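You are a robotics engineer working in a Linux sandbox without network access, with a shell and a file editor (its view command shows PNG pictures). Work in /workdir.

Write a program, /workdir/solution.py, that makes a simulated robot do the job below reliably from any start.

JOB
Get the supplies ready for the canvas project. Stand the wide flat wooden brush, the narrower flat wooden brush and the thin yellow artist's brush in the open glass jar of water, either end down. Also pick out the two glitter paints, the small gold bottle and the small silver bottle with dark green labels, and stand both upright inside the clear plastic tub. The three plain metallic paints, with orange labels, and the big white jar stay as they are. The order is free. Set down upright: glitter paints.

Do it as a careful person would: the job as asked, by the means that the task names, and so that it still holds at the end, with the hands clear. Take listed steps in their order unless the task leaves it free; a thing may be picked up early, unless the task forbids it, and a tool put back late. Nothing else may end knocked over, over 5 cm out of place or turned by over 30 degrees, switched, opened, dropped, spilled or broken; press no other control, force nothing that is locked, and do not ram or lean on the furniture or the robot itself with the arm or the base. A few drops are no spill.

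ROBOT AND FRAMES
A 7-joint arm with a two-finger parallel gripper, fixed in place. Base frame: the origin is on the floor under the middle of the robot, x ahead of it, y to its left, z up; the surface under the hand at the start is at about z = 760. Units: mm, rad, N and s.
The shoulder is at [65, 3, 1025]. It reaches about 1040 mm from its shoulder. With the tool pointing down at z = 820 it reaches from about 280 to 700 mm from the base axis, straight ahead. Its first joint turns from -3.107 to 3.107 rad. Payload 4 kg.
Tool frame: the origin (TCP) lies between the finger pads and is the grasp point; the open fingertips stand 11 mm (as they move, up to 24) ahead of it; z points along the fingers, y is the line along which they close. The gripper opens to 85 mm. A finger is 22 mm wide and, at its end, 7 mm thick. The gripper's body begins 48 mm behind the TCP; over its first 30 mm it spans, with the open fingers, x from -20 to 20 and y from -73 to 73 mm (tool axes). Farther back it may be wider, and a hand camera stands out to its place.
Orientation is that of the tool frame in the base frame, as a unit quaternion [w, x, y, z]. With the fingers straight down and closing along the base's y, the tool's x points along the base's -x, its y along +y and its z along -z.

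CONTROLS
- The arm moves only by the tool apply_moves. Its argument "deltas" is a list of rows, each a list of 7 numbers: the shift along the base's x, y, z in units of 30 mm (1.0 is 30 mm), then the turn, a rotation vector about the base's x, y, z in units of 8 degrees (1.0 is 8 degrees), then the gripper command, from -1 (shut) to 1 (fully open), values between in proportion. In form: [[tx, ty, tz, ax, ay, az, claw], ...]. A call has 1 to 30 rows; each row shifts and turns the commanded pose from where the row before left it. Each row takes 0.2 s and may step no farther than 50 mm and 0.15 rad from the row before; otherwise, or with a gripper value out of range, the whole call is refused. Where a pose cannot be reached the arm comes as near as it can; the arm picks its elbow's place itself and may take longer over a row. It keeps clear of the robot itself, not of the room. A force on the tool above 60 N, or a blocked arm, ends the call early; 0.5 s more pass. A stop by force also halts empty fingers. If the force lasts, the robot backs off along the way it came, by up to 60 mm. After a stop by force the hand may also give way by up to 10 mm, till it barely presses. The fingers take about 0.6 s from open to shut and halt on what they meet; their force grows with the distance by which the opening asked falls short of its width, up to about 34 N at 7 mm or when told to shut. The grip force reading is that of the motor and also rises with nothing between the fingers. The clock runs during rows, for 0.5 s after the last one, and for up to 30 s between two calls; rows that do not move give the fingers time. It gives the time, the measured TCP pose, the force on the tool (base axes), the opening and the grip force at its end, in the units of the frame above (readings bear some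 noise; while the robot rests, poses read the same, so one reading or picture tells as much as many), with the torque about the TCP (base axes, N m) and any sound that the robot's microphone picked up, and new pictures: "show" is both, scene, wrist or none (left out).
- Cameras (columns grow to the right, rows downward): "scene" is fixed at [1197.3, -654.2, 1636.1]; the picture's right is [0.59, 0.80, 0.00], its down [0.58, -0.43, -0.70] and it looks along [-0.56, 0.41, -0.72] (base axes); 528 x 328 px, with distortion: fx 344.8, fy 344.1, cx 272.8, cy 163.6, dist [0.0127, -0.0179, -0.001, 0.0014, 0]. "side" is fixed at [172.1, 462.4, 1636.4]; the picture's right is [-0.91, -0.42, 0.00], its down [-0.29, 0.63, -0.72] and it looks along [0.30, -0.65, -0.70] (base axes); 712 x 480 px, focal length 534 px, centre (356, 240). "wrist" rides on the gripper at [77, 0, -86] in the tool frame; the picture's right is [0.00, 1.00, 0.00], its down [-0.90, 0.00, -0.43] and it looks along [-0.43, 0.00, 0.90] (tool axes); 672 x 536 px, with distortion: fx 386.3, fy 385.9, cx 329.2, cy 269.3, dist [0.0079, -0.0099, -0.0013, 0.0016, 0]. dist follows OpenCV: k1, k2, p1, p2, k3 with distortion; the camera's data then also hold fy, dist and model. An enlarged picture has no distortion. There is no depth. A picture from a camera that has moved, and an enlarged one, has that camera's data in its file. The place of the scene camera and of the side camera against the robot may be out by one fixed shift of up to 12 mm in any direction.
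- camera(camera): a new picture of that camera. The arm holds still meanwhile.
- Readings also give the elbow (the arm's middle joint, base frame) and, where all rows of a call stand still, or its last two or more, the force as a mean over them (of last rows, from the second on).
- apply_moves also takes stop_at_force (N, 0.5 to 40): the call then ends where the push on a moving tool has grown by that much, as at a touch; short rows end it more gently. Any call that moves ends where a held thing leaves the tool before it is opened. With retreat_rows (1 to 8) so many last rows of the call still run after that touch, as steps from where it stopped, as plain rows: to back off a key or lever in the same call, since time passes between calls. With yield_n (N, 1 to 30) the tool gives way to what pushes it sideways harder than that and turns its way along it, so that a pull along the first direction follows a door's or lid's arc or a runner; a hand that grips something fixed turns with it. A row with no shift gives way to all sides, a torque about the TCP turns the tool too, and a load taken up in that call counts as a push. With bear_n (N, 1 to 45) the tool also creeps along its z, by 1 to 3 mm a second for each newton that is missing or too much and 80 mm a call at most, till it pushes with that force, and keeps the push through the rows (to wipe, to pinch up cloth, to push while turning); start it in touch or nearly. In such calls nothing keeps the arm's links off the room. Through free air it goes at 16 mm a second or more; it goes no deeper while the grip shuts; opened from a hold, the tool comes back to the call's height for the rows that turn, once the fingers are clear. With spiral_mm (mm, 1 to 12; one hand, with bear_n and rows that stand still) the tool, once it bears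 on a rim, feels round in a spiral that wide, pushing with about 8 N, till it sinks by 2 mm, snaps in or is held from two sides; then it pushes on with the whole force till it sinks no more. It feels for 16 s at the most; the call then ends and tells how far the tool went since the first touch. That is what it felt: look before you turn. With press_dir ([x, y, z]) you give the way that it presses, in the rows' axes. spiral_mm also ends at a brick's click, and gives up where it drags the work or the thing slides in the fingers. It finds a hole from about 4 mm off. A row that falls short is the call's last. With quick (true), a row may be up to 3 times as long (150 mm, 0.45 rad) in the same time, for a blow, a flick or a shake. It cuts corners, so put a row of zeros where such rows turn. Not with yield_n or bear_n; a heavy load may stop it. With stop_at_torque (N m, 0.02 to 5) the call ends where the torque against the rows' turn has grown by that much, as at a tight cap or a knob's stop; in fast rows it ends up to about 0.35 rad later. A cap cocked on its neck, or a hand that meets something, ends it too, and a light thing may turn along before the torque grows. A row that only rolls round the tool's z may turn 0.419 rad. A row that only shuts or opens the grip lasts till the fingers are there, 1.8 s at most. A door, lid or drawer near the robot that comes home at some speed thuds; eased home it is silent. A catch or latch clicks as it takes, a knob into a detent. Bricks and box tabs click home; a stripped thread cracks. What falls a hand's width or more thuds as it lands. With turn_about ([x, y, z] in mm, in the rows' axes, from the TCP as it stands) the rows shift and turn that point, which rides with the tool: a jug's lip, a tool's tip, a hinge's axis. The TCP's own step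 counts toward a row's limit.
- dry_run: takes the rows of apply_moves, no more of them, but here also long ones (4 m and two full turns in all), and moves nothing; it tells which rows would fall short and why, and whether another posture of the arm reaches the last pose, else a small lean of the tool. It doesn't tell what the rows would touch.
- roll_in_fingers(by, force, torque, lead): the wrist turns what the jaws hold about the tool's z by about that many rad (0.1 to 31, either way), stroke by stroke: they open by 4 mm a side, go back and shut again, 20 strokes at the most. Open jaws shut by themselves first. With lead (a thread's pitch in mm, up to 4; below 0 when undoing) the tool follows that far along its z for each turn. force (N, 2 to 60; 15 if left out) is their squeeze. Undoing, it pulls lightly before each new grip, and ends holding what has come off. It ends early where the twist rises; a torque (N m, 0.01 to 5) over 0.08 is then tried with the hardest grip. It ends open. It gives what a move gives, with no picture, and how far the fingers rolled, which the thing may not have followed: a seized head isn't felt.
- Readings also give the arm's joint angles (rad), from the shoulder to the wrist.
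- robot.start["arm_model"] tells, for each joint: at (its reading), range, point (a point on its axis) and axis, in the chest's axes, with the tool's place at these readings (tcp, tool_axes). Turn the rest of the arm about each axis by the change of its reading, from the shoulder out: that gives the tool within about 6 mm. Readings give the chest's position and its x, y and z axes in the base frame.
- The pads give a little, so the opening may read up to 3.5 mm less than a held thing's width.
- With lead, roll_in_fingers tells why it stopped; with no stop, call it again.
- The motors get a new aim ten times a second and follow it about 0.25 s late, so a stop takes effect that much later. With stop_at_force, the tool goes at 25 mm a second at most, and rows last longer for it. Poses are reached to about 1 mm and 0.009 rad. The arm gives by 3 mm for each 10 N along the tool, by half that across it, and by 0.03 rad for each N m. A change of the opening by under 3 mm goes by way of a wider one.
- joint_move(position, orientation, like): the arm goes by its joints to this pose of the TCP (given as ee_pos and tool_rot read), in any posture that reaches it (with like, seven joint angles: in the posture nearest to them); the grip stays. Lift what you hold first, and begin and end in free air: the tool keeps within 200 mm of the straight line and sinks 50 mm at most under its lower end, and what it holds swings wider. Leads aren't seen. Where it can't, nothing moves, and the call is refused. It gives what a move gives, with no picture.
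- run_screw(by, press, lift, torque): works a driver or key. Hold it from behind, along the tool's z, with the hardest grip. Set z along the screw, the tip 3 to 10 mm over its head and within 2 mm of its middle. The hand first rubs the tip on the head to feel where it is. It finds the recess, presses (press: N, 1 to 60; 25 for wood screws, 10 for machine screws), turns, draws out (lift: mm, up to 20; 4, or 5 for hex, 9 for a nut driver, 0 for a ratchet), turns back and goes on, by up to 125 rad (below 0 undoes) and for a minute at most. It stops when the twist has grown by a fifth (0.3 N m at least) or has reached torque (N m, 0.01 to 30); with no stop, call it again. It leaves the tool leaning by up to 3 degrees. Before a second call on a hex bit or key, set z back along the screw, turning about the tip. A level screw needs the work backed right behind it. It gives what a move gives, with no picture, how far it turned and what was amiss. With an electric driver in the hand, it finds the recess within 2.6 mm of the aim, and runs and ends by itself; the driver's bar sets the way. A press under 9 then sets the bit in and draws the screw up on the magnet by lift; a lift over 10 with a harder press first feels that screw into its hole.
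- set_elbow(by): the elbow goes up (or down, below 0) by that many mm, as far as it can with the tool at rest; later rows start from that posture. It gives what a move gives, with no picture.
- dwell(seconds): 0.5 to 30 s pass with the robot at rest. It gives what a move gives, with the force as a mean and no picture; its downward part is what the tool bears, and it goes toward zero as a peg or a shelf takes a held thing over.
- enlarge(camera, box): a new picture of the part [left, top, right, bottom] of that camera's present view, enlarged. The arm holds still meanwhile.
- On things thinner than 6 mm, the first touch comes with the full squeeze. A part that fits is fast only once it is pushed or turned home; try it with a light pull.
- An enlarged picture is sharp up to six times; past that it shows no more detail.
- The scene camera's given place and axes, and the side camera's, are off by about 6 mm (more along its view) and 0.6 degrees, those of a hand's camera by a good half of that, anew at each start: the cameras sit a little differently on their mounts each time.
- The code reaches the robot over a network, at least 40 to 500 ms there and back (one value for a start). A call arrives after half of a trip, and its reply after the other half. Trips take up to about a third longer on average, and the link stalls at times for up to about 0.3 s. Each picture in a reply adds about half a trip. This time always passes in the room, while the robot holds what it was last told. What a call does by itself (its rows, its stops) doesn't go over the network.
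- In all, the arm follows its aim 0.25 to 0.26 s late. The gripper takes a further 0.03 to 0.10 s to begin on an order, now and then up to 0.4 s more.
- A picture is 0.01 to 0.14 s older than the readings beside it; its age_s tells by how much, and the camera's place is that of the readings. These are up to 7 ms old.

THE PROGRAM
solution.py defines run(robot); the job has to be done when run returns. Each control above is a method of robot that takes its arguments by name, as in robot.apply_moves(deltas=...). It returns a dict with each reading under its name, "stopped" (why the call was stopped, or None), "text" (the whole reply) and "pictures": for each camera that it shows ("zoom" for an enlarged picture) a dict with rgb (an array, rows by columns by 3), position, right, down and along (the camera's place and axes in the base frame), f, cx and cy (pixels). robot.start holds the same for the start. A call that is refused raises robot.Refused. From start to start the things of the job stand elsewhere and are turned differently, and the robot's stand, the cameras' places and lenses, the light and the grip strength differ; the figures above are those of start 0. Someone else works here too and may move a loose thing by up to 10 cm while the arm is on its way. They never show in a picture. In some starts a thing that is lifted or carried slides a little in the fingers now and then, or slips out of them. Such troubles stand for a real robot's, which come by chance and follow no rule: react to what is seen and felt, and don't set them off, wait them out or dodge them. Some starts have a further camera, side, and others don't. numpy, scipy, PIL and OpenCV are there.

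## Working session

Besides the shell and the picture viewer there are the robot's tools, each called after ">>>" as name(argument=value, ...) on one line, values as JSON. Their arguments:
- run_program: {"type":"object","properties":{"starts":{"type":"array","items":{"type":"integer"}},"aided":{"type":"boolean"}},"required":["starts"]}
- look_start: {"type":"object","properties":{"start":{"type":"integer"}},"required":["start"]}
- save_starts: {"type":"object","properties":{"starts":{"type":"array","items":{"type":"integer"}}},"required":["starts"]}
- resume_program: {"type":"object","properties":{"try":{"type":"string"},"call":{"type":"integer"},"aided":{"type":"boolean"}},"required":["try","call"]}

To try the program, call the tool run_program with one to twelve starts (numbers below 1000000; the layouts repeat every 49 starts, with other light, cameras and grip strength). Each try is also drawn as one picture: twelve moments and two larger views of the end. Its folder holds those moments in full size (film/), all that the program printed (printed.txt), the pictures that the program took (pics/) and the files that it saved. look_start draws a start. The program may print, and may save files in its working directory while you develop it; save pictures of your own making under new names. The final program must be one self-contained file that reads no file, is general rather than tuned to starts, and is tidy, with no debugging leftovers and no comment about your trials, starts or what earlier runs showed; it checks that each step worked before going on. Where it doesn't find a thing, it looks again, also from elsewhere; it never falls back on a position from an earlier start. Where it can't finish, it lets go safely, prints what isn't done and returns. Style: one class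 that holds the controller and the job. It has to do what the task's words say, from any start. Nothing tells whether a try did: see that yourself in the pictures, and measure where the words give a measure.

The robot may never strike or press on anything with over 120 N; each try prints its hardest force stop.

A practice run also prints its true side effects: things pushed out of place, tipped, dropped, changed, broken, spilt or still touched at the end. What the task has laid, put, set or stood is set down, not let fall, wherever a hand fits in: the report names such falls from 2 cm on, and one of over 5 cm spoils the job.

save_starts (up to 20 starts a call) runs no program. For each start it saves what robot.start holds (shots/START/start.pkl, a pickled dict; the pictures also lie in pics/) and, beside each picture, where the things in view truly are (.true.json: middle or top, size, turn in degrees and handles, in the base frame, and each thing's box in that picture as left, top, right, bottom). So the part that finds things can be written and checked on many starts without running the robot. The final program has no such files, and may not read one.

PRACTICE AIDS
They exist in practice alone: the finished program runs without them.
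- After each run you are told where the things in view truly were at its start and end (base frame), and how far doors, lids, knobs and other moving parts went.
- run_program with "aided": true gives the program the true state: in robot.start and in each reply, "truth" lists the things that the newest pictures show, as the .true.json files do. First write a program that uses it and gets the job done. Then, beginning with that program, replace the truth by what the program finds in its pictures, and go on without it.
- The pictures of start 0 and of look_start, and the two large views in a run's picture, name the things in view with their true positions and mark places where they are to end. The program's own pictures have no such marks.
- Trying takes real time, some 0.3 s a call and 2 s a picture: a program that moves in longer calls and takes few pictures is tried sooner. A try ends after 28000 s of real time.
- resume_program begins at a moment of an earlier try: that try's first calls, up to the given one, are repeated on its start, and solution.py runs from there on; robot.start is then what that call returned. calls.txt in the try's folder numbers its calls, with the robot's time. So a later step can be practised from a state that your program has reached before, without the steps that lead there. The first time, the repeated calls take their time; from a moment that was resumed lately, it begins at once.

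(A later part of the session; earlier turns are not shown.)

```bash
cd /workdir; wc -l dev/final.py; sed -n 1,420p dev/final.py
```

```text
1105 dev/final.py
"""Stand three brushes in the water jar and the two glitter paints in the clear tub.

Things are found by fitting their outlines and colours to pictures of the hand camera.
Lengths are in mm, angles in rad.
"""
import itertools
from types import SimpleNamespace

import cv2
import numpy as np
from scipy.optimize import least_squares
from scipy.spatial.transform import Rotation

rad = np.radians
UP = np.array([0.0, 0.0, 1.0])
UPRIGHT = -np.pi / 2
TABLE, STAND_FLOOR, TUB_FLOOR, JAR_FLOOR = 760.0, 821.0, 825.0, 765.0
CRUISE = 1080.0
SHOULDER = np.array([62.0, 0.0, 1025.0])
TOOL = np.diag([1.0, -1.0, -1.0])
LENS, LENS_TILT = np.array([77.0, 0.0, 86.0]), rad(25.4)
SEEN, WOOD, BRISTLE, ORANGE, BLACK, GLITTER = range(6)


# ---------------------------------------------------------------- geometry
# A pose is [x, y, z, heading, pitch, bank]; a positive pitch points down.
# A thing points from its foot to its top. The hand points from its fingers to its camera's
# side, so its fingers point straight down at pitch 0.

def unit(v):
    return v / np.linalg.norm(v, axis=-1, keepdims=True)


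def level(heading):
    return np.stack([np.cos(heading), np.sin(heading), np.zeros_like(heading)], -1)


def bearing(v):
    return np.arctan2(v[..., 1], v[..., 0])


def apart(a, b):
    return np.hypot(a[..., 0] - b[..., 0], a[..., 1] - b[..., 1])


def combinations(*ranges):
    return np.array(list(itertools.product(*ranges)), float)


def make_pose(place, height, heading=0.0, pitch=UPRIGHT):
    return np.array([place[0], place[1], height, heading, pitch, 0.0])


def shifted(pose, shift):
    return pose + np.r_[shift, 0, 0, 0]


def is_upright(pose):
    return pose[4] < rad(-70)


def body_axes(pose):
    """Rows: along the thing, across it to the left, and out of its face."""
    heading, pitch, bank = pose[..., 3], pose[..., 4, None], pose[..., 5, None]
    along = level(heading) * np.cos(pitch) - UP * np.sin(pitch)
    left = level(heading + np.pi / 2)
    left = left * np.cos(bank) + np.cross(along, left) * np.sin(bank)
    return np.stack([along, left, np.cross(along, left)], -2)


def pose_from(place, axes):
    angles = [bearing(axes[..., 0, :]), -np.arcsin(np.clip(axes[..., 0, 2], -1, 1)),
              np.arctan2(axes[..., 1, 2], axes[..., 2, 2])]
    return np.concatenate([place, np.stack(angles, -1)], -1)


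def grid(centre, reach, step):
    """Copies of a pose all over a level disc."""
    line = np.arange(-(reach // step), reach // step + 1) * step
    offsets = combinations(line, line, [0], [0], [0], [0])
    return centre + offsets[np.hypot(offsets[:, 0], offsets[:, 1]) <= reach]


def turned(poses, headings):
    return (poses[:, None] + headings[:, None] * np.eye(6)[3]).reshape(-1, 6)


# ---------------------------------------------------------------- arm and hand
# A hold is [how far above its middle a thing is gripped, how far the fingers lean to its top,
# how far its axis lies ahead of the tool's origin].

def pose_in_hand(hold):
    offset, lean, ahead = np.moveaxis(hold, -1, 0)
    zero = np.zeros_like(lean)
    return np.stack([-offset * np.cos(lean), zero, -offset * np.sin(lean) - ahead, zero, -lean, zero], -1)


def hand_for(pose, hold):
    """Where the hand is when a thing in this hold has this pose."""
    inner = pose_in_hand(hold)
    axes = body_axes(inner).swapaxes(-1, -2) @ body_axes(pose)
    return pose_from(pose[..., :3] - (inner[..., None, :3] @ axes)[..., 0, :], axes)


def wrist_turn(hand):
    """The hand's heading against its bearing, within the span that the wrist can sweep."""
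    return (hand[3] - bearing(hand) + rad(205)) % (2 * np.pi) - rad(205)


def shoulder_to_wrist(hands):
    return hands[..., :3] + 309.5 * body_axes(hands)[..., 2, :] - SHOULDER


def lifted(hand, by):
    """The hand higher up, drawn back toward the robot where the arm is too short for it otherwise."""
    wrist = shoulder_to_wrist(hand) + UP * by
    spare = np.sqrt(726 ** 2 - wrist[2] ** 2) - np.hypot(*wrist[:2])
    return shifted(hand, UP * by + min(0, spare) * level(bearing(wrist)))


def raised(hand, height):
    return lifted(hand, max(0, height - hand[2]))


def ease(hands):
    """Above 0 where the elbow and the wrist stay well clear of their ends."""
    upper_arm, forearm = 421, 314
    face, wrist = body_axes(hands)[..., 2, :], shoulder_to_wrist(hands)
    span, line = np.linalg.norm(wrist, axis=-1), unit(wrist)
    rise = np.arccos(np.clip((upper_arm ** 2 + span ** 2 - forearm ** 2) / (2 * upper_arm * span), -1, 1))
    elbow = upper_arm * (np.cos(rise)[..., None] * line + np.sin(rise)[..., None] * unit(UP - line * line[..., 2:]))
    bend = np.arccos(np.clip((unit(elbow - wrist) * face).sum(-1), -1, 1))
    return np.min([1.88 - bend, (715 - span) / 100, (span - 300) / 150], 0)


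def finger_tip(width):
    return np.interp(width, [0, 20, 40, 60, 85], [24, 23.5, 22, 18.5, 11])


def hand_blocks(width):
    """The hand's left half as boxes: five for the finger, then palm, wrist and camera."""
    tip, y = finger_tip(width), width / 2
    return np.array([[(-11, 11), (y, y + 7), (-tip, 38 - tip)],
                     [(-7, 7), (y + 7, y + 13), (12 - tip, 38 - tip)],
                     [(-19, 19), (y + 4, y + 19), (38 - tip, 66 - tip)],
                     [(-13, 13), (y + 19, y + 34), (37 - tip, 66 - tip)],
                     [(-13, 13), (y + 30, y / 2 + 55), (52 - tip, 75)],
                     [(-20, 20), (0, 45), (48, 78)],
                     [(-42, 42), (0, 42), (78, 310)],
                     [(0, 92), (0, 46), (84, 150)]], np.float32)


def clearance(hands, width, points):
    """The gap between the points and the hand, with the space between its fingers, at each pose."""
    blocks = hand_blocks(width)
    points = points[points[:, 2] > hands[:, 2].min() - 60].astype(np.float32)
    gaps = []
    for hand in hands.astype(np.float32):
        x, y, z = body_axes(hand).astype(np.float32) @ (points - hand[:3]).T
        gaps.append(min(np.max([back - x, x - front, abs(y) - side, low - z, z - high], 0).min(initial=50)
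                        for (back, front), (_, side), (low, high) in blocks))
    return np.array(gaps)


def lowest_point(hands, width):
    corners = np.concatenate([combinations(x, [-y[1], y[1]], z) for x, y, z in hand_blocks(width)])
    return hands[:, 2] + (body_axes(hands)[..., 2] @ corners.T).min(1)


# ---------------------------------------------------------------- shapes
# A shape holds edge points with their tangents, spots with weights on the colour cues, and a shell
# of points. A profile lists (place along it, half width). A round shape turns its face to the camera.

def stroke(corners, count):
    corners = np.array(corners, float)
    run = np.r_[0, np.cumsum(np.linalg.norm(np.diff(corners, axis=0), axis=1))]

    def trace(distances):
        return np.column_stack([np.interp(distances, run, column) for column in corners.T])

    at = (np.arange(count) + 0.5) / count * run[-1]
    return trace(at), trace(at + 0.5) - trace(at - 0.5)


def section(count, span=180, boxy=False):
    """Points round a unit circle, or round a square with rounded corners."""
    angles = rad(np.linspace(-span, span, count))
    points = np.c_[np.sin(angles), np.cos(angles)]
    return points / np.linalg.norm(points, 4, axis=1, keepdims=True) if boxy else points


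def ring(height, radius, count, span=180, boxy=False):
    return stroke(np.c_[np.full(91, height), radius * section(91, span, boxy)], count)


def lathe(profile, boxy=False, depth=np.inf):
    """Points all over a turned body, some 5 mm apart; depth flattens it."""
    length = np.linalg.norm(np.diff(profile, axis=0), axis=1).sum()
    points = [(along, *(width * point)) for along, width in stroke(profile, int(length / 4))[0]
              for point in section(4 * int(2 + width / 3.5) + 1, boxy=boxy)[1:]]
    return np.clip(points, [-np.inf, -np.inf, -depth], [np.inf, np.inf, depth])


def flanks(profile, count, height=0):
    return [stroke([(s, side * w, height) for s, w in profile], count) for side in (1, -1)]


def patch(cue, weight, *ranges):
    spots = combinations(*ranges)
    return spots, np.tile(np.eye(6)[cue] * weight / len(spots), (len(spots), 1))


def make_shape(name, strokes, patches=(), is_round=True, **facts):
    edges, tangents = map(np.concatenate, zip(*strokes))
    spots, weights = map(np.concatenate, zip(*patches or [patch(SEEN, 0, [0], [0], [0])]))
    return SimpleNamespace(name=name, edges=edges, tangents=tangents, spots=spots, weights=weights,
                           is_round=is_round, **facts)


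BRUSH_RESTS = [(767, 0), (786, 13), (804, 26), (800, -26), (828, 0)]


def flat_brush(name, head, seat):
    """A wooden brush whose head is 2 * head wide; its foot is to stand seat mm off the jar's middle."""
    handle = [(97, 0), (96.5, 2.5), (95, 5.5), (91, 8.2), (84, 9.8), (64, 10.8), (44, 10.3), (24, 8.8),
              (4, 7.8), (-6, 8.8), (-14, 5.5 + 0.31 * head), (-24, head - 0.6), (-32, head - 0.4)]
    tuft = [(-32, head), (-63, head), (-97, head + 0.7)]
    bands = [stroke([(s, -head, 3), (s, head, 3)], 8) for s in (-32, -63)]
    across = np.linspace(-head + 3, head - 3, 4)
    patches = [patch(WOOD, 0.4, np.linspace(-20, 80, 9), [-5, 5], [3]),
               patch(WOOD, -0.25, [-41, -54], across, [3]),
               patch(BRISTLE, 0.35, [-71, -87], across, [3]),
               patch(BRISTLE, -0.2, [-71, -87], [-head - 4, head + 4], [0]),
               patch(WOOD, -0.15, [0, 20, 40], [-13.5, 13.5], [0])]
    return make_shape(name, flanks(handle, 30, 2) + flanks(tuft, 14, 2) + bands, patches, False,
                      shell=lathe(handle + tuft, depth=3), half=97, rests=BRUSH_RESTS, step=4.5, seat=seat,
                      marks=[(0, WOOD), (-80, BRISTLE), (65, WOOD)], grip=21, openings=(32, 28))


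def artist_brush():
    handle, tuft = [(90, 1.6), (50, 3.0), (0, 3.9), (-44, 3.9)], [(-47, 3.6), (-90, 4.0)]
    strokes = flanks(handle, 24) + flanks(tuft, 6) + [stroke([(-44, -3, 2), (-44, 3, 2)], 3)]
    patches = [patch(ORANGE, 0.8, np.linspace(-41, 85, 22), [0], [1.5]),
               patch(ORANGE, -0.3, np.linspace(-35, 75, 8), [-7, 7], [0]),
               patch(ORANGE, -0.9, [-60, -54, -48, 93, 97, 102], [0], [0])]
    return make_shape("yellow brush", strokes, patches, shell=lathe(handle + tuft), half=90,
                      rests=BRUSH_RESTS, step=2.5, seat=24, marks=[(0, ORANGE), (50, ORANGE)], grip=6, openings=(22, 15))


BRUSHES = [flat_brush("wide brush", 22.8, 12), flat_brush("narrow brush", 16.0, 20), artist_brush()]
BOTTLE = make_shape("paint bottle",
                    [ring(50, 13.7, 20), ring(29, 13.5, 6, 60), ring(-50, 17, 6, 60)]
                    + flanks([(31, 14), (48, 14)], 3) + flanks([(-45, 17.5), (20, 17.5)], 8),
                    [patch(BLACK, 0.6, [34, 39, 44], [-6, 0, 6], [13]),
                     patch(BLACK, -0.6, [6, 13, 20], [-7, 0, 7], [16.5])],
                    shell=lathe([(-50, 17.5), (22, 17.5), (29, 14), (50, 14), (50, 0)]), half=50)
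FALLEN = make_shape("fallen paint bottle",
                    [ring(50, 13.7, 6, 90), ring(28, 13.5, 6, 70), ring(-50, 17, 10, 90)]
                    + flanks([(31, 14), (48, 14)], 4) + flanks([(-47, 17.5), (18, 17.5), (25, 14)], 12),
                    [patch(BLACK, 0.5, [33, 39, 45], [-7, 0, 7], [12]),
                     patch(GLITTER, -0.3, [36, 42], [-5, 0, 5], [13]),
                     patch(GLITTER, 0.8, np.linspace(-42, 18, 7), [-9, 0, 9], [16]),
                     patch(GLITTER, -0.4, np.linspace(-42, 18, 5), [-26, 26], [0]),
                     patch(GLITTER, -0.3, [-64], [-9, 0, 9], [0])],
                    shell=BOTTLE.shell, half=50, step=5, marks=[(0, GLITTER), (40, BLACK), (-35, GLITTER)],
                    rests=[(778, 0), (798, 0), (840, 0), (852, -17), (863, -40)])
CAP = make_shape("cap", [ring(50, 13.7, 24), ring(29, 13.7, 8, 70), ring(18, 17.5, 8, 80)],
                 [patch(BLACK, 0.5, [35, 40, 45], [-6, 0, 6], [13]), patch(BLACK, 0.3, [50], [-10, 10], [-5, 5]),
                  patch(BLACK, -0.4, [10, 18], [-7, 0, 7], [16.5])])
STAND = make_shape("stand", [ring(4, 173.5, 72), ring(6, 154, 24)], shell=lathe([(6, 158), (7, 174), (-60, 174)]))
JAR = make_shape("water jar", [ring(113, 39, 32), ring(90, 43, 24), ring(57, 42.5, 20), ring(10, 44.5, 20)],
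                 shell=lathe([(0, 45), (115, 45), (190, 58)]))
TUB = make_shape("tub", [ring(65, 69.5, 32), ring(65, 64.5, 32), ring(53, 61, 24), ring(6, 54, 16), ring(2, 49, 16)],
                 shell=lathe([(4, 51), (66, 64), (66, 70), (50, 70), (0, 58)]))
WHITE_JAR = make_shape("white jar", [ring(130, 47, 64), ring(95, 53, 32, boxy=True), ring(2, 52, 32, boxy=True)],
                       [patch(WOOD, 0.3, [130], [-25, 0, 25], [-25, 0, 25])], False,
                       shell=np.r_[lathe([(0, 53.5), (95, 53.5), (104, 46)], True), lathe([(108, 48), (131, 48), (131, 0)])])


def surfaces(things):
    return np.concatenate([pose[:3] + shape.shell @ body_axes(pose) for shape, pose in things])


# ---------------------------------------------------------------- pictures

def camera_axes(picture):
    return np.array([picture["right"], picture["down"], picture["along"]], float)


def lens_matrix(picture):
    return np.array([[picture["f"], 0, picture["cx"]], [0, picture.get("fy", picture["f"]), picture["cy"]], [0, 0, 1]])


def distortion(picture):
    return np.array(picture.get("dist", np.zeros(5)), float)


def mounted(shot, mount):
    """The camera's place and axes for a picture, corrected by the error of its mount."""
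    hand = body_axes(shot["hand"])
    turn = Rotation.from_rotvec(mount[3:] @ hand / 500).as_matrix()
    return shot["position"] + mount[:3] @ hand, camera_axes(shot) @ turn.T


def fit_mount(shots):
    """The error of the camera's mount that makes the rays to common features meet."""
    features = []
    for shot in shots:
        grey = cv2.cvtColor(shot["rgb"], cv2.COLOR_RGB2GRAY)
        beside_fingers = np.full_like(grey, 255)
        beside_fingers[320:, :230] = beside_fingers[320:, 430:] = 0
        keys, looks = cv2.SIFT_create(1500, contrastThreshold=0.02).detectAndCompute(grey, beside_fingers)
        if len(keys) > 10:
            rays = cv2.undistortPoints(np.array([[k.pt] for k in keys]), lens_matrix(shot), distortion(shot))
            features.append((shot, unit(np.c_[rays[:, 0], np.ones(len(keys))]), looks))
    pairs = []
    for (one, rays, looks), (two, other_rays, other_looks) in itertools.combinations(features, 2):
        sure = [a for a, b in cv2.BFMatcher().knnMatch(looks, other_looks, 2) if a.distance < 0.7 * b.distance]
        pairs.append((one, rays[[m.queryIdx for m in sure]], two, other_rays[[m.trainIdx for m in sure]]))

    def misses(mount):
        pixels = [0.15 * mount]
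        for one, rays, two, other_rays in pairs:
            (eye, axes), (other_eye, other_axes) = mounted(one, mount), mounted(two, mount)
            a, b, base = rays @ axes, other_rays @ other_axes, other_eye - eye
            spread = np.hypot(np.linalg.norm(np.cross(a, base), axis=1), np.linalg.norm(np.cross(b, base), axis=1))
            pixels.append(np.cross(a, b) @ base / (spread + 1e-6) * one["f"])
        return np.concatenate(pixels)

    mount = np.zeros(6)
    for scale in (3, 1, 0.4):
        mount = least_squares(misses, mount, loss="cauchy", f_scale=scale).x
    return mount


def cloth_white(rgb):
    pixels = rgb.reshape(-1, 3).astype(np.float32)
    grey = pixels.mean(1)
    cloth = (grey > 0.7 * np.percentile(grey, 97)) & (pixels.max(1) < 253) & (np.ptp(pixels, axis=1) < 0.3 * grey)
    return np.median(pixels[cloth] if cloth.any() else pixels, 0)


def project(view, points):
    seen = (points - view.eye) @ view.matrix.T
    return seen[..., :2] / np.maximum(seen[..., 2:], 1)


def sample(image, pixels):
    flat = pixels.reshape(-1, 2).astype(np.float32)
    sheet = np.pad(flat, ((0, 1024 - len(flat) % 1024), (0, 0))).reshape(-1, 1024, 2)
    values = cv2.remap(image, sheet, None, cv2.INTER_LINEAR)
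    return values.reshape(-1, image.shape[2])[:len(flat)].reshape(*pixels.shape[:-1], image.shape[2])


def ramp(value, low, high):
    return np.clip((value - low) / (high - low), 0, 1)


def speckle(grey, size):
    """What is left of a picture without its smooth parts and its level and upright stripes."""
    for kernel in ((1, 9), (9, 1)):
        grey = grey - cv2.GaussianBlur(grey, kernel, size)
    return grey


def colour_cues(rgb, white):
    """Maps from 0 to 1 of how much each pixel looks like each material. What is washed out may be wood."""
    colour = rgb / white
    red, green, blue = cv2.GaussianBlur(colour, None, 1.0).transpose(2, 0, 1)
    warmth = np.log((green + 0.05) / (blue + 0.05))
    orange = ramp(warmth, 0.45, 0.75) * ramp(red, 0.15, 0.3)
    lit = ramp(red, 0.15, 0.3) * (1 - orange)
    black = 1 - ramp(np.max([red, green, blue], 0), 0.2, 0.32)
    grain = cv2.medianBlur(np.uint8(np.minimum(3000 * abs(speckle(colour.mean(2), 1.5)), 255)), 7)
    wood = np.maximum(ramp(warmth, 0.015, 0.055) * lit, 0.9 * ramp(rgb[..., 1], 240, 252))
    return np.dstack([np.ones_like(red), wood, ramp(warmth, 0.12, 0.2) * lit, orange, black,
                      ramp(grain / 3000, 0.004, 0.011)])


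def make_view(shot, mount, white, screens=()):
    """A picture made ready for fitting: undistorted, with the fingers and other screening bodies left out."""
    rgb = cv2.undistort(shot["rgb"], lens_matrix(shot), distortion(shot)).astype(np.float32)
    eye, axes = mounted(shot, mount)
    view = SimpleNamespace(rgb=rgb, colour=rgb / white, eye=eye, matrix=lens_matrix(shot) @ axes,
                           focal=shot["f"], edge_maps={})
    seen = np.pad(np.ones(np.subtract(rgb.shape[:2], 6), np.uint8), 3)
    fingers = [shot["hand"][:3] + combinations(*block) * [1, side, 1] @ body_axes(shot["hand"])
               for block in hand_blocks(shot["width"])[:6] for side in (1, -1)]
    for corners in [*fingers, *screens]:
        hull = cv2.convexHull(np.int32(project(view, corners).round()))
        cv2.fillConvexPoly(seen, hull, 0)
        cv2.polylines(seen, [hull], True, 0, 5)
    view.cues = (colour_cues(rgb, white) * seen[..., None]).astype(np.float32)
    return view


def edge_map(view, blur):
    """Each pixel's edge direction as a double angle, nearly independent of contrast."""
    blur = 0.8 * 1.5 ** max(0, round(np.log(blur / 0.8) / np.log(1.5)))
    if blur not in view.edge_maps:
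        smooth = cv2.GaussianBlur(view.rgb, None, blur)
        slope = (cv2.Sobel(smooth, -1, 1, 0) + 1j * cv2.Sobel(smooth, -1, 0, 1)) * np.float32(blur / 8)
        power = (abs(slope) ** 2).mean(2) + 2.5
        edges = (slope ** 2).mean(2) / np.sqrt(power * cv2.GaussianBlur(power, None, 3 * blur))
        view.edge_maps[blur] = np.dstack([edges.real, edges.imag, np.ones_like(power)]) * view.cues[..., :1]
    return view.edge_maps[blur]


def match(shape, poses, views, blur=0.8):
    """How well the views show the shape at each pose; blur is the tolerance in mm."""
    flat = poses.reshape(-1, 6).astype(np.float32)
    if len(flat) > 4000:
        parts = np.array_split(flat, len(flat) // 2000)
        return np.concatenate([match(shape, part, views, blur) for part in parts]).reshape(poses.shape[:-1])
    axes, origin = body_axes(flat).astype(np.float32), flat[:, None, :3]
    edge = shown = colour = spotted = 0
    for view in views:
        if shape.is_round:
            left = unit(np.cross(view.eye - flat[:, :3], axes[:, 0]) + 1e-6)
            axes = np.stack([axes[:, 0], left, np.cross(axes[:, 0], left)], 1)
```

```bash
cd /workdir; sed -n 420,780p dev/final.py
```

```text
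            axes = np.stack([axes[:, 0], left, np.cross(axes[:, 0], left)], 1)
        points = origin + shape.edges @ axes
        pixels = project(view, points)
        way = project(view, points + shape.tangents @ axes) - pixels
        way = way[..., 0] + 1j * way[..., 1]
        way = way ** 2 / (abs(way) ** 2 + 1e-9)
        scale = view.focal / np.median(np.linalg.norm(points[:, 0] - view.eye, axis=1))
        found = sample(edge_map(view, blur * scale), pixels)
        edge = edge - (found[..., 0] * way.real + found[..., 1] * way.imag).mean(1)
        shown = shown + found[..., 2].mean(1)
        cues = sample(view.cues, project(view, origin + shape.spots @ axes))
        colour = colour + (cues * shape.weights).sum((1, 2))
        spotted = spotted + cues[..., SEEN].mean(1)
    return (edge / np.maximum(shown, 0.7) + colour / np.maximum(spotted, 0.7)).reshape(poses.shape[:-1])


def distinct(a, b, spacing):
    return apart(a, b) > spacing or np.cos(a[3] - b[3]) < 0.9


def climb(shape, views, poses, spread, rounds, blur):
    """Move each pose to the nearest best match. Gives (score, pose) pairs, the best first."""
    rng = np.random.default_rng(0)
    for shrink in np.geomspace(1, 0.08, rounds):
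        steps = rng.normal(size=(12 * np.count_nonzero(spread), 6)) * spread * shrink
        steps[0] = 0
        trials = poses[:, None] + steps
        scores = match(shape, trials, views, max(0.7, blur * shrink))
        poses = trials[np.arange(len(poses)), scores.argmax(1)]
    return sorted(zip(scores.max(1), poses), key=lambda pair: -pair[0])


def locate(shape, views, starts, count=6, spacing=15, spread=(3, 3, 0, 0, 0, 0), rounds=12):
    peaks = []
    for pose in starts[np.argsort(-match(shape, starts, views, 2.2))[:3000]]:
        if len(peaks) < count and all(distinct(pose, peak, spacing) for peak in peaks):
            peaks.append(pose)
    return climb(shape, views, np.array(peaks), np.array(spread), rounds, 2.2)


def locate_lying(shape, views, centre, reach):
    """Search a disc for a thing that lies or leans in one of its usual rests."""
    starts = []
    for height, pitch in shape.rests:
        poses = grid(make_pose(centre, height, 0, rad(pitch)), reach, shape.step)
        for number, (offset, cue) in enumerate(shape.marks):
            if number == 1:
                poses = turned(poses, np.arange(0, 2 * np.pi, 1.75 * shape.step / shape.half))
            points = poses[:, :3] + offset * body_axes(poses)[:, 0]
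            cues = sum(sample(view.cues, project(view, points)) for view in views)
            poses = poses[cues[:, cue] > 0.4 * np.maximum(cues[:, SEEN], 1)]
        starts.extend(poses)
    if not starts:
        return []
    spread = np.array([3, 3, 4, 0.04, 0.06, 0 if shape.is_round else 0.1])
    rough = locate(shape, views, np.array(starts), 10, 10, spread, 16)
    return climb(shape, views, np.array([pose for _, pose in rough[:5]]), spread / 2, 20, 1.0)


def locate_bottles(views, stand, white_jar):
    """The five paints, as far as they stand upright on the stand or lean only a little."""
    starts = grid(shifted(stand, UP * (BOTTLE.half + 1)), 160, 4)
    starts = starts[apart(starts, white_jar) > 62]
    fits = locate(BOTTLE, views, starts, 12, 20)
    sure = [pose for score, pose in fits if score > 0.8]
    starts = starts[np.all([apart(starts, pose) > 31 for pose in sure + [white_jar]], 0)] + rad(12) * np.eye(6)[4]
    leaning = locate(BOTTLE, views, turned(starts, rad(np.arange(0, 360, 45))), 12, 20, (3, 3, 1, 0.3, 0.05, 0), 16)
    bottles = []
    for score, pose in sorted(fits + [(score - 0.12, pose) for score, pose in leaning], key=lambda fit: -fit[0]):
        if score > 0.62 and is_upright(pose) and all(apart(pose, other) > 31 for other in bottles):
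            bottles.append(pose)
    return bottles[:5]


def hidden(points, eye, columns):
    """Which points lie behind one of the upright columns (place, radius, top)."""
    ray, behind = eye - points, False
    for place, radius, top in columns:
        offset = place[:2] - points[..., :2]
        share = (offset * ray[..., :2]).sum(-1) / (ray[..., :2] ** 2).sum(-1)
        share = np.clip(share, 0, (top - points[..., 2]) / ray[..., 2])
        behind = behind | (np.linalg.norm(offset - share[..., None] * ray[..., :2], axis=-1) < radius)
    return behind


def read_label(bottle, views, columns):
    """How much an upright bottle sparkles, and how much green and orange label it shows."""
    heights, along = np.arange(19, -44, -0.75), body_axes(bottle)[0]
    angles = rad(np.linspace(-60, 60, 48))[:, None]
    sparkle, green_area, orange_area = 1e-3, 0, 0
    for view in views:
        side = unit(np.cross(along, view.eye - bottle[:3]))
        wall = 17.3 * (np.cos(angles) * np.cross(side, along) + np.sin(angles) * side)
        points = bottle[:3] + wall + heights[:, None, None] * along
        pixels = project(view, points)
        clear = ~hidden(points, view.eye, columns) & (sample(view.cues, pixels)[..., SEEN] > 0.9)
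        wall = sample(view.colour, pixels)
        red, green, blue = np.log(cv2.GaussianBlur(wall, None, 1) + 0.03).transpose(2, 0, 1)
        orange_area = max(orange_area, (clear & (red - 1.5 * green + 0.5 * blue > 0.16) & (red > -1.4)).mean())
        green_area = max(green_area, (clear & (green - red > 0.14) & (green - blue > -0.05) & (green < -0.5)).mean())
        grain = speckle(np.log(wall.mean(2) + 0.05), 2)
        grain = abs(grain[clear & (heights > 0)[:, None]])
        if grain.size:
            sparkle = max(sparkle, np.median(grain) * min(1, grain.size / 1100) ** 0.4)
    return sparkle, ramp(green_area, 0.005, 0.03), ramp(orange_area, 0.005, 0.025)


# ---------------------------------------------------------------- grasps

def best_grasp(poses, holds, demerits, openings, grip, obstacles, floor=None):
    """The reachable grasp with the most room. Without a floor, the fingertips may meet what lies below."""
    hands = hand_for(poses, holds)
    usable = ease(hands) > -0.1
    demerits = demerits - 4 * np.minimum(ease(hands), ease(shifted(hands, UP * 110))).clip(max=0)
    if not usable.any():
        return SimpleNamespace(room=-np.inf, merit=-np.inf)
    hands, holds, demerits = hands[usable], holds[usable], demerits[usable]
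    ways_out = np.tile(UP, (len(hands), 1)) if is_upright(poses[0]) else body_axes(hands)[:, 2]
    options = []
    for narrowing, opening in enumerate(openings):
        room = clearance(hands, opening, obstacles)
        if not is_upright(poses[0]):
            room = np.minimum(room, clearance(hands + np.pad(35 * ways_out, ((0, 0), (0, 3))), opening, obstacles))
        if floor is not None:
            room = np.minimum(room, 2 * (lowest_point(hands, opening) - floor))
        merit = np.minimum(room, 3) + 0.4 * np.minimum(room, 8) - demerits - 1.5 * narrowing
        i = merit.argmax()
        options.append(SimpleNamespace(hand=hands[i], hold=holds[i].copy(), way_out=ways_out[i], opening=opening,
                                       grip=grip, room=room[i], merit=merit[i]))
    return max(options, key=lambda option: option.merit)


def brush_grasp(shape, pose, obstacles):
    """By the edges of the handle, so far up that the fingers stay outside the jar."""
    slides = np.array([0, -5, 5, 10])
    holds = combinations(shape.half / 2 + slides, [rad(6)], [finger_tip(shape.grip) - 11])
    return best_grasp(np.tile(pose, (len(holds), 1)), holds, 0.1 * abs(slides), shape.openings, shape.grip, obstacles)


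def bottle_grasp(pose, obstacles):
    """An upright bottle by its cap, from above and from the robot's side."""
    turn, offset, lean, ahead = combinations(rad(np.arange(-70, 71, 5)), [39, 42], rad(np.arange(20, 71, 5)), [13, 17]).T
    poses = turned(make_pose(pose, pose[2], bearing(pose))[None], turn)
    demerits = abs(turn) + 1.5 * abs(lean - rad(60)) + 0.3 * (offset - 39) + 0.3 * (ahead - 13)
    return best_grasp(poses, np.c_[offset, lean, ahead], demerits, (38, 35), 29, obstacles)


def underside(bottle):
    return bottle[2] - 50 * abs(np.sin(bottle[4])) - 17.5 * np.cos(bottle[4])


def fits_tub(offset, lean):
    """Whether a bottle held so can be stood in the tub."""
    return (lean > rad(15)) & (offset + 40 * lean > 38)


def fallen_grasp(pose, obstacles):
    """A lying bottle by its cap or its body, if possible so that it can go straight into the tub."""
    options = []
    for offsets, openings, grip in (([39], (40, 35), 29), ([-36, -24, -12, 0, 12], (46, 41), 35)):
        bank, offset, lean = combinations(rad(np.arange(-32, 33, 8)), offsets, rad(np.arange(-70, 71, 10))).T
        demerits = 2 * abs(bank) + 0.5 * abs(lean - rad(40)) + 0.01 * abs(offset) + 3 * ~fits_tub(offset, lean)
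        options.append(best_grasp(pose + bank[:, None] * np.eye(6)[5], np.c_[offset, lean, 0 * lean + 15], demerits,
                                  openings, grip, obstacles, underside(pose)))
    return max(options, key=lambda option: option.merit)


def astride(pose, obstacles):
    """Both fingertips on the back of a lying bottle, to slide it along."""
    bank, offset, lean = combinations(rad(np.arange(-24, 25, 8)), [-35, -15, 5], rad(np.arange(-70, 71, 10))).T
    poses = pose + bank[:, None] * np.eye(6)[5]
    poses[:, :3] += (12.7 + 11 * abs(np.sin(lean)))[:, None] * body_axes(poses)[:, 2]
    return best_grasp(poses, np.c_[offset, lean, 0 * lean + finger_tip(24)],
                      4 * abs(bank) + abs(lean) + 0.05 * abs(offset + 15), [24], 24, obstacles, underside(pose))


def slide_for_room(pose, obstacles):
    """The free shift of a lying bottle that leaves the most room to grasp it."""
    def gap(shift):
        spine = pose[:3] + shift + np.arange(-40, 41, 10)[:, None] * body_axes(pose)[0]
        return np.linalg.norm(obstacles[:, None] - spine, axis=-1).min()

    shifts = [reach * level(heading) for reach in (14, 28) for heading in rad(np.arange(0, 360, 30))]
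    free = [shift for shift in shifts if min(gap(shift / 2), gap(shift)) > min(gap(0), 17) - 2]
    return max(free, key=lambda shift: fallen_grasp(shifted(pose, shift), obstacles).merit, default=None)


class SupplyJob:
    """The controller and the job. A step that goes wrong raises RuntimeError and is tried afresh."""

    def __init__(self, robot):
        self.robot = robot
        self.read(robot.start)
        self.aim, self.opening = self.hand, 85.0
        self.mount, self.white = np.zeros(6), np.full(3, 200, np.float32)
        self.stand = self.jar = self.cloth = self.jar_heading = None
        self.held = self.let_go_at = None
        self.glitter_bar, self.spots_in_tub = -4.4, []

    # ------------------------------------------------------------ moving

    def read(self, reply):
        w, x, y, z = reply["tool_rot"]
        axes = TOOL @ Rotation.from_quat([x, y, z, w]).as_matrix().T
        self.hand, self.width = pose_from(np.array(reply["ee_pos"], float), axes), reply["width"]

    def rows(self, targets, step):
        rows, last = [], self.aim
        for target in targets:
            shift = (target - last)[:3]
            turn = Rotation.from_matrix(body_axes(target).T @ body_axes(last)).as_rotvec()
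            count = int(max(np.linalg.norm(shift), 320 * np.linalg.norm(turn)) / step) + 1
            rows += [np.r_[shift / count / 30, turn / count / rad(8), self.opening / 42.5 - 1].tolist()] * count
            last = target
        return rows

    def can_go(self, *targets):
        return "would fall short" not in self.robot.dry_run(deltas=self.rows(targets, 120)[:30])

    def check_held(self):
        if self.held and self.width < 2.5:
            name, self.held, self.let_go_at = self.held.shape.name, None, self.hand
            raise RuntimeError(f"the {name} slipped out of the fingers")

    def move(self, targets, step, **options):
        """Go straight from target to target. Gives why the arm ended short of the last, or None."""
        rows = self.rows(targets, step)
        for first in range(0, len(rows), 30):
            reply = self.robot.apply_moves(deltas=rows[first:first + 30], **options)
            self.read(reply)
            halt = reply["stopped"] or next((key for key in reply if key.startswith("out of reach")), None)
            if halt:
                break
        self.aim = self.hand if halt else targets[-1]
        self.check_held()
        return halt

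    def go(self, *targets, step=35):
        halt = self.move(targets, step)
        if halt:
            raise RuntimeError(f"a move ended early ({halt})")

    def touch(self, *targets, step=3, force=2):
        """Go on until the hand, or what it holds, meets something. Tells whether it did."""
        halt = self.move(targets, step, stop_at_force=force)
        if halt and halt.startswith("out of reach"):
            raise RuntimeError("a place is out of reach")
        return bool(halt)

    def grip(self, opening):
        self.opening = float(opening)
        self.move([self.aim] * 2, 35)

    def swing(self, target):
        """Go by the joints to a posture with the elbow up and the wrist far from its ends, if there is a way."""
        side, turn = bearing(target[:3] - SHOULDER), wrist_turn(target)
        like = [side, 0.2, 0, 1.3, 0, 1.3, turn] if turn > -2.3 else [side - 0.3, 0.3, 0.4, 1.5, -0.2, 1.3, -2.6]
        x, y, z, w = Rotation.from_matrix((TOOL @ body_axes(target)).T).as_quat().tolist()
        try:
            reply = self.robot.joint_move(position=target[:3].tolist(), orientation=[w, x, y, z],
                                          like=[float(angle) for angle in like])
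        except self.robot.Refused:
            return
        self.read(reply)
        self.aim = self.hand if reply["stopped"] else target
        self.check_held()
        if reply["stopped"]:
            raise RuntimeError(f"a move ended early ({reply['stopped']})")

    def arc_to(self, target):
        """Poses that lead round the robot, and turn the wrist the way that it can go."""
        ends = [np.r_[bearing(p), np.hypot(*p[:2]), p[2], wrist_turn(p), p[4:]] for p in (self.aim, target)]
        return [np.r_[radius * level(side)[:2], z, side + turn, pitch, bank]
                for side, radius, z, turn, pitch, bank in np.linspace(*ends, 5)[1:]]

    def rise(self, height):
        if self.aim[2] < height - 1:
            self.move([raised(self.aim, height)], 35)
        if self.hand[2] < min(height, 1020) - 10:
            raise RuntimeError("the hand can't rise clear")

    def fly(self, target, *then, height=CRUISE):
        """Go over everything to a pose, in a posture from which the poses after it can be reached."""
        for by_joints in (not self.held, True):
            height = CRUISE if by_joints else height
            self.rise(height)
            if by_joints:
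                self.swing(raised(target, height))
            way = self.arc_to(raised(target, height)) + [target]
            if self.can_go(*way, *then):
                return self.go(*way)
        raise RuntimeError("a place is out of reach")

    def pick(self, shape, pose, grasp, allowed_short):
        """Close in along the grasp's way, shut the fingers and check what they hold."""
        near = lifted(shifted(grasp.hand, 30 * grasp.way_out), 0)
        self.go(near, step=10)
        if self.touch(grasp.hand, force=3):
            self.go(shifted(self.aim, grasp.way_out), step=3)
        short = (self.hand - grasp.hand)[:3] @ grasp.way_out
        if short < allowed_short:
            self.grip(0)
            if abs(self.width - grasp.grip) < 4:
                hold = grasp.hold + [0, 0, max(0, short) * (not is_upright(pose))]
                self.held = SimpleNamespace(shape=shape, hold=hold, origin=pose)
                return self.go(lifted(self.aim, 50), step=15)
            self.grip(grasp.opening)
        self.go(near, step=10)
        raise RuntimeError(f"the fingers missed the {shape.name}")

    def drag(self, hand, opening, way_out, shift):
        """Press the fingertips lightly on a thing, draw it along and lift them off."""
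        self.grip(opening)
        self.fly(lifted(shifted(hand, 60 * way_out), 0), hand)
        self.go(shifted(hand, 10 * way_out), step=10)
        if self.touch(shifted(hand, -6 * way_out), step=2):
            self.move([shifted(self.aim, shift)], 2, bear_n=3, press_dir=(-way_out).tolist())
        self.go(lifted(shifted(self.aim, 70 * way_out), 0))

    def release(self, way_out, margin):
        self.held, self.let_go_at = None, self.hand
        self.grip(self.width + margin)
        self.go(lifted(shifted(self.aim, 70 * way_out), 0), step=15)

    def set_aside(self):
        """Stand a bottle back where it stood; lay anything else on the free front of the cloth."""
        is_bottle, hand = self.held.shape is BOTTLE, hand_for(self.held.origin, self.held.hold)
        if not is_upright(self.held.origin):
            front = bearing(self.cloth)
            poses = np.array([make_pose(self.cloth - 125 * level(front) + side * level(front + np.pi / 2),
                                        TABLE + (20 if is_bottle else 6), front + turn, 0)
                              for side, turn in combinations([0, -90, 90], rad([-90, -60, -120]))])
            hands = hand_for(poses, self.held.hold)
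            hand = hands[np.argmax(apart(poses, self.jar).clip(max=230) + 500 * ease(hands).clip(max=0.1))]
        self.fly(lifted(hand, 110), hand)
        if not self.touch(lifted(hand, 30), step=8, force=4):
            self.touch(shifted(hand, UP * -12))
        self.release(UP, 10 if is_bottle else 24)

    # ------------------------------------------------------------ seeing

    def snap(self):
        self.move([self.aim] * 2, 35)
        return dict(self.robot.camera(camera="wrist")["pictures"]["wrist"], hand=self.hand, width=self.width)

    def zoom(self, shot, target, half):
        view = self.view(shot)
        centre = project(view, target)
        reach = np.array([1, 0.75]) * half * view.focal / np.linalg.norm(target - view.eye)
        box = np.clip(np.r_[centre - reach, centre + reach], 0, shot["rgb"].shape[1::-1] * 2)
        picture = self.robot.enlarge(camera="wrist", box=box.astype(int).tolist())["pictures"]["zoom"]
        return dict(picture, hand=self.hand, width=self.width)

    def view(self, shot):
        return make_view(shot, self.mount, self.white)

    def look(self, target, back, side, height, turn=0.0, then=()):
        """Take a picture of the target from a place behind and beside it, or as near to that as is easy."""
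        heading = bearing(target) + turn
        for shift in (0, -40, 40, -80, 80, -130, 130, -190, 190, -260):
            eye = (target * [1, 1, 0] + UP * height + shift * level(bearing(target))
```

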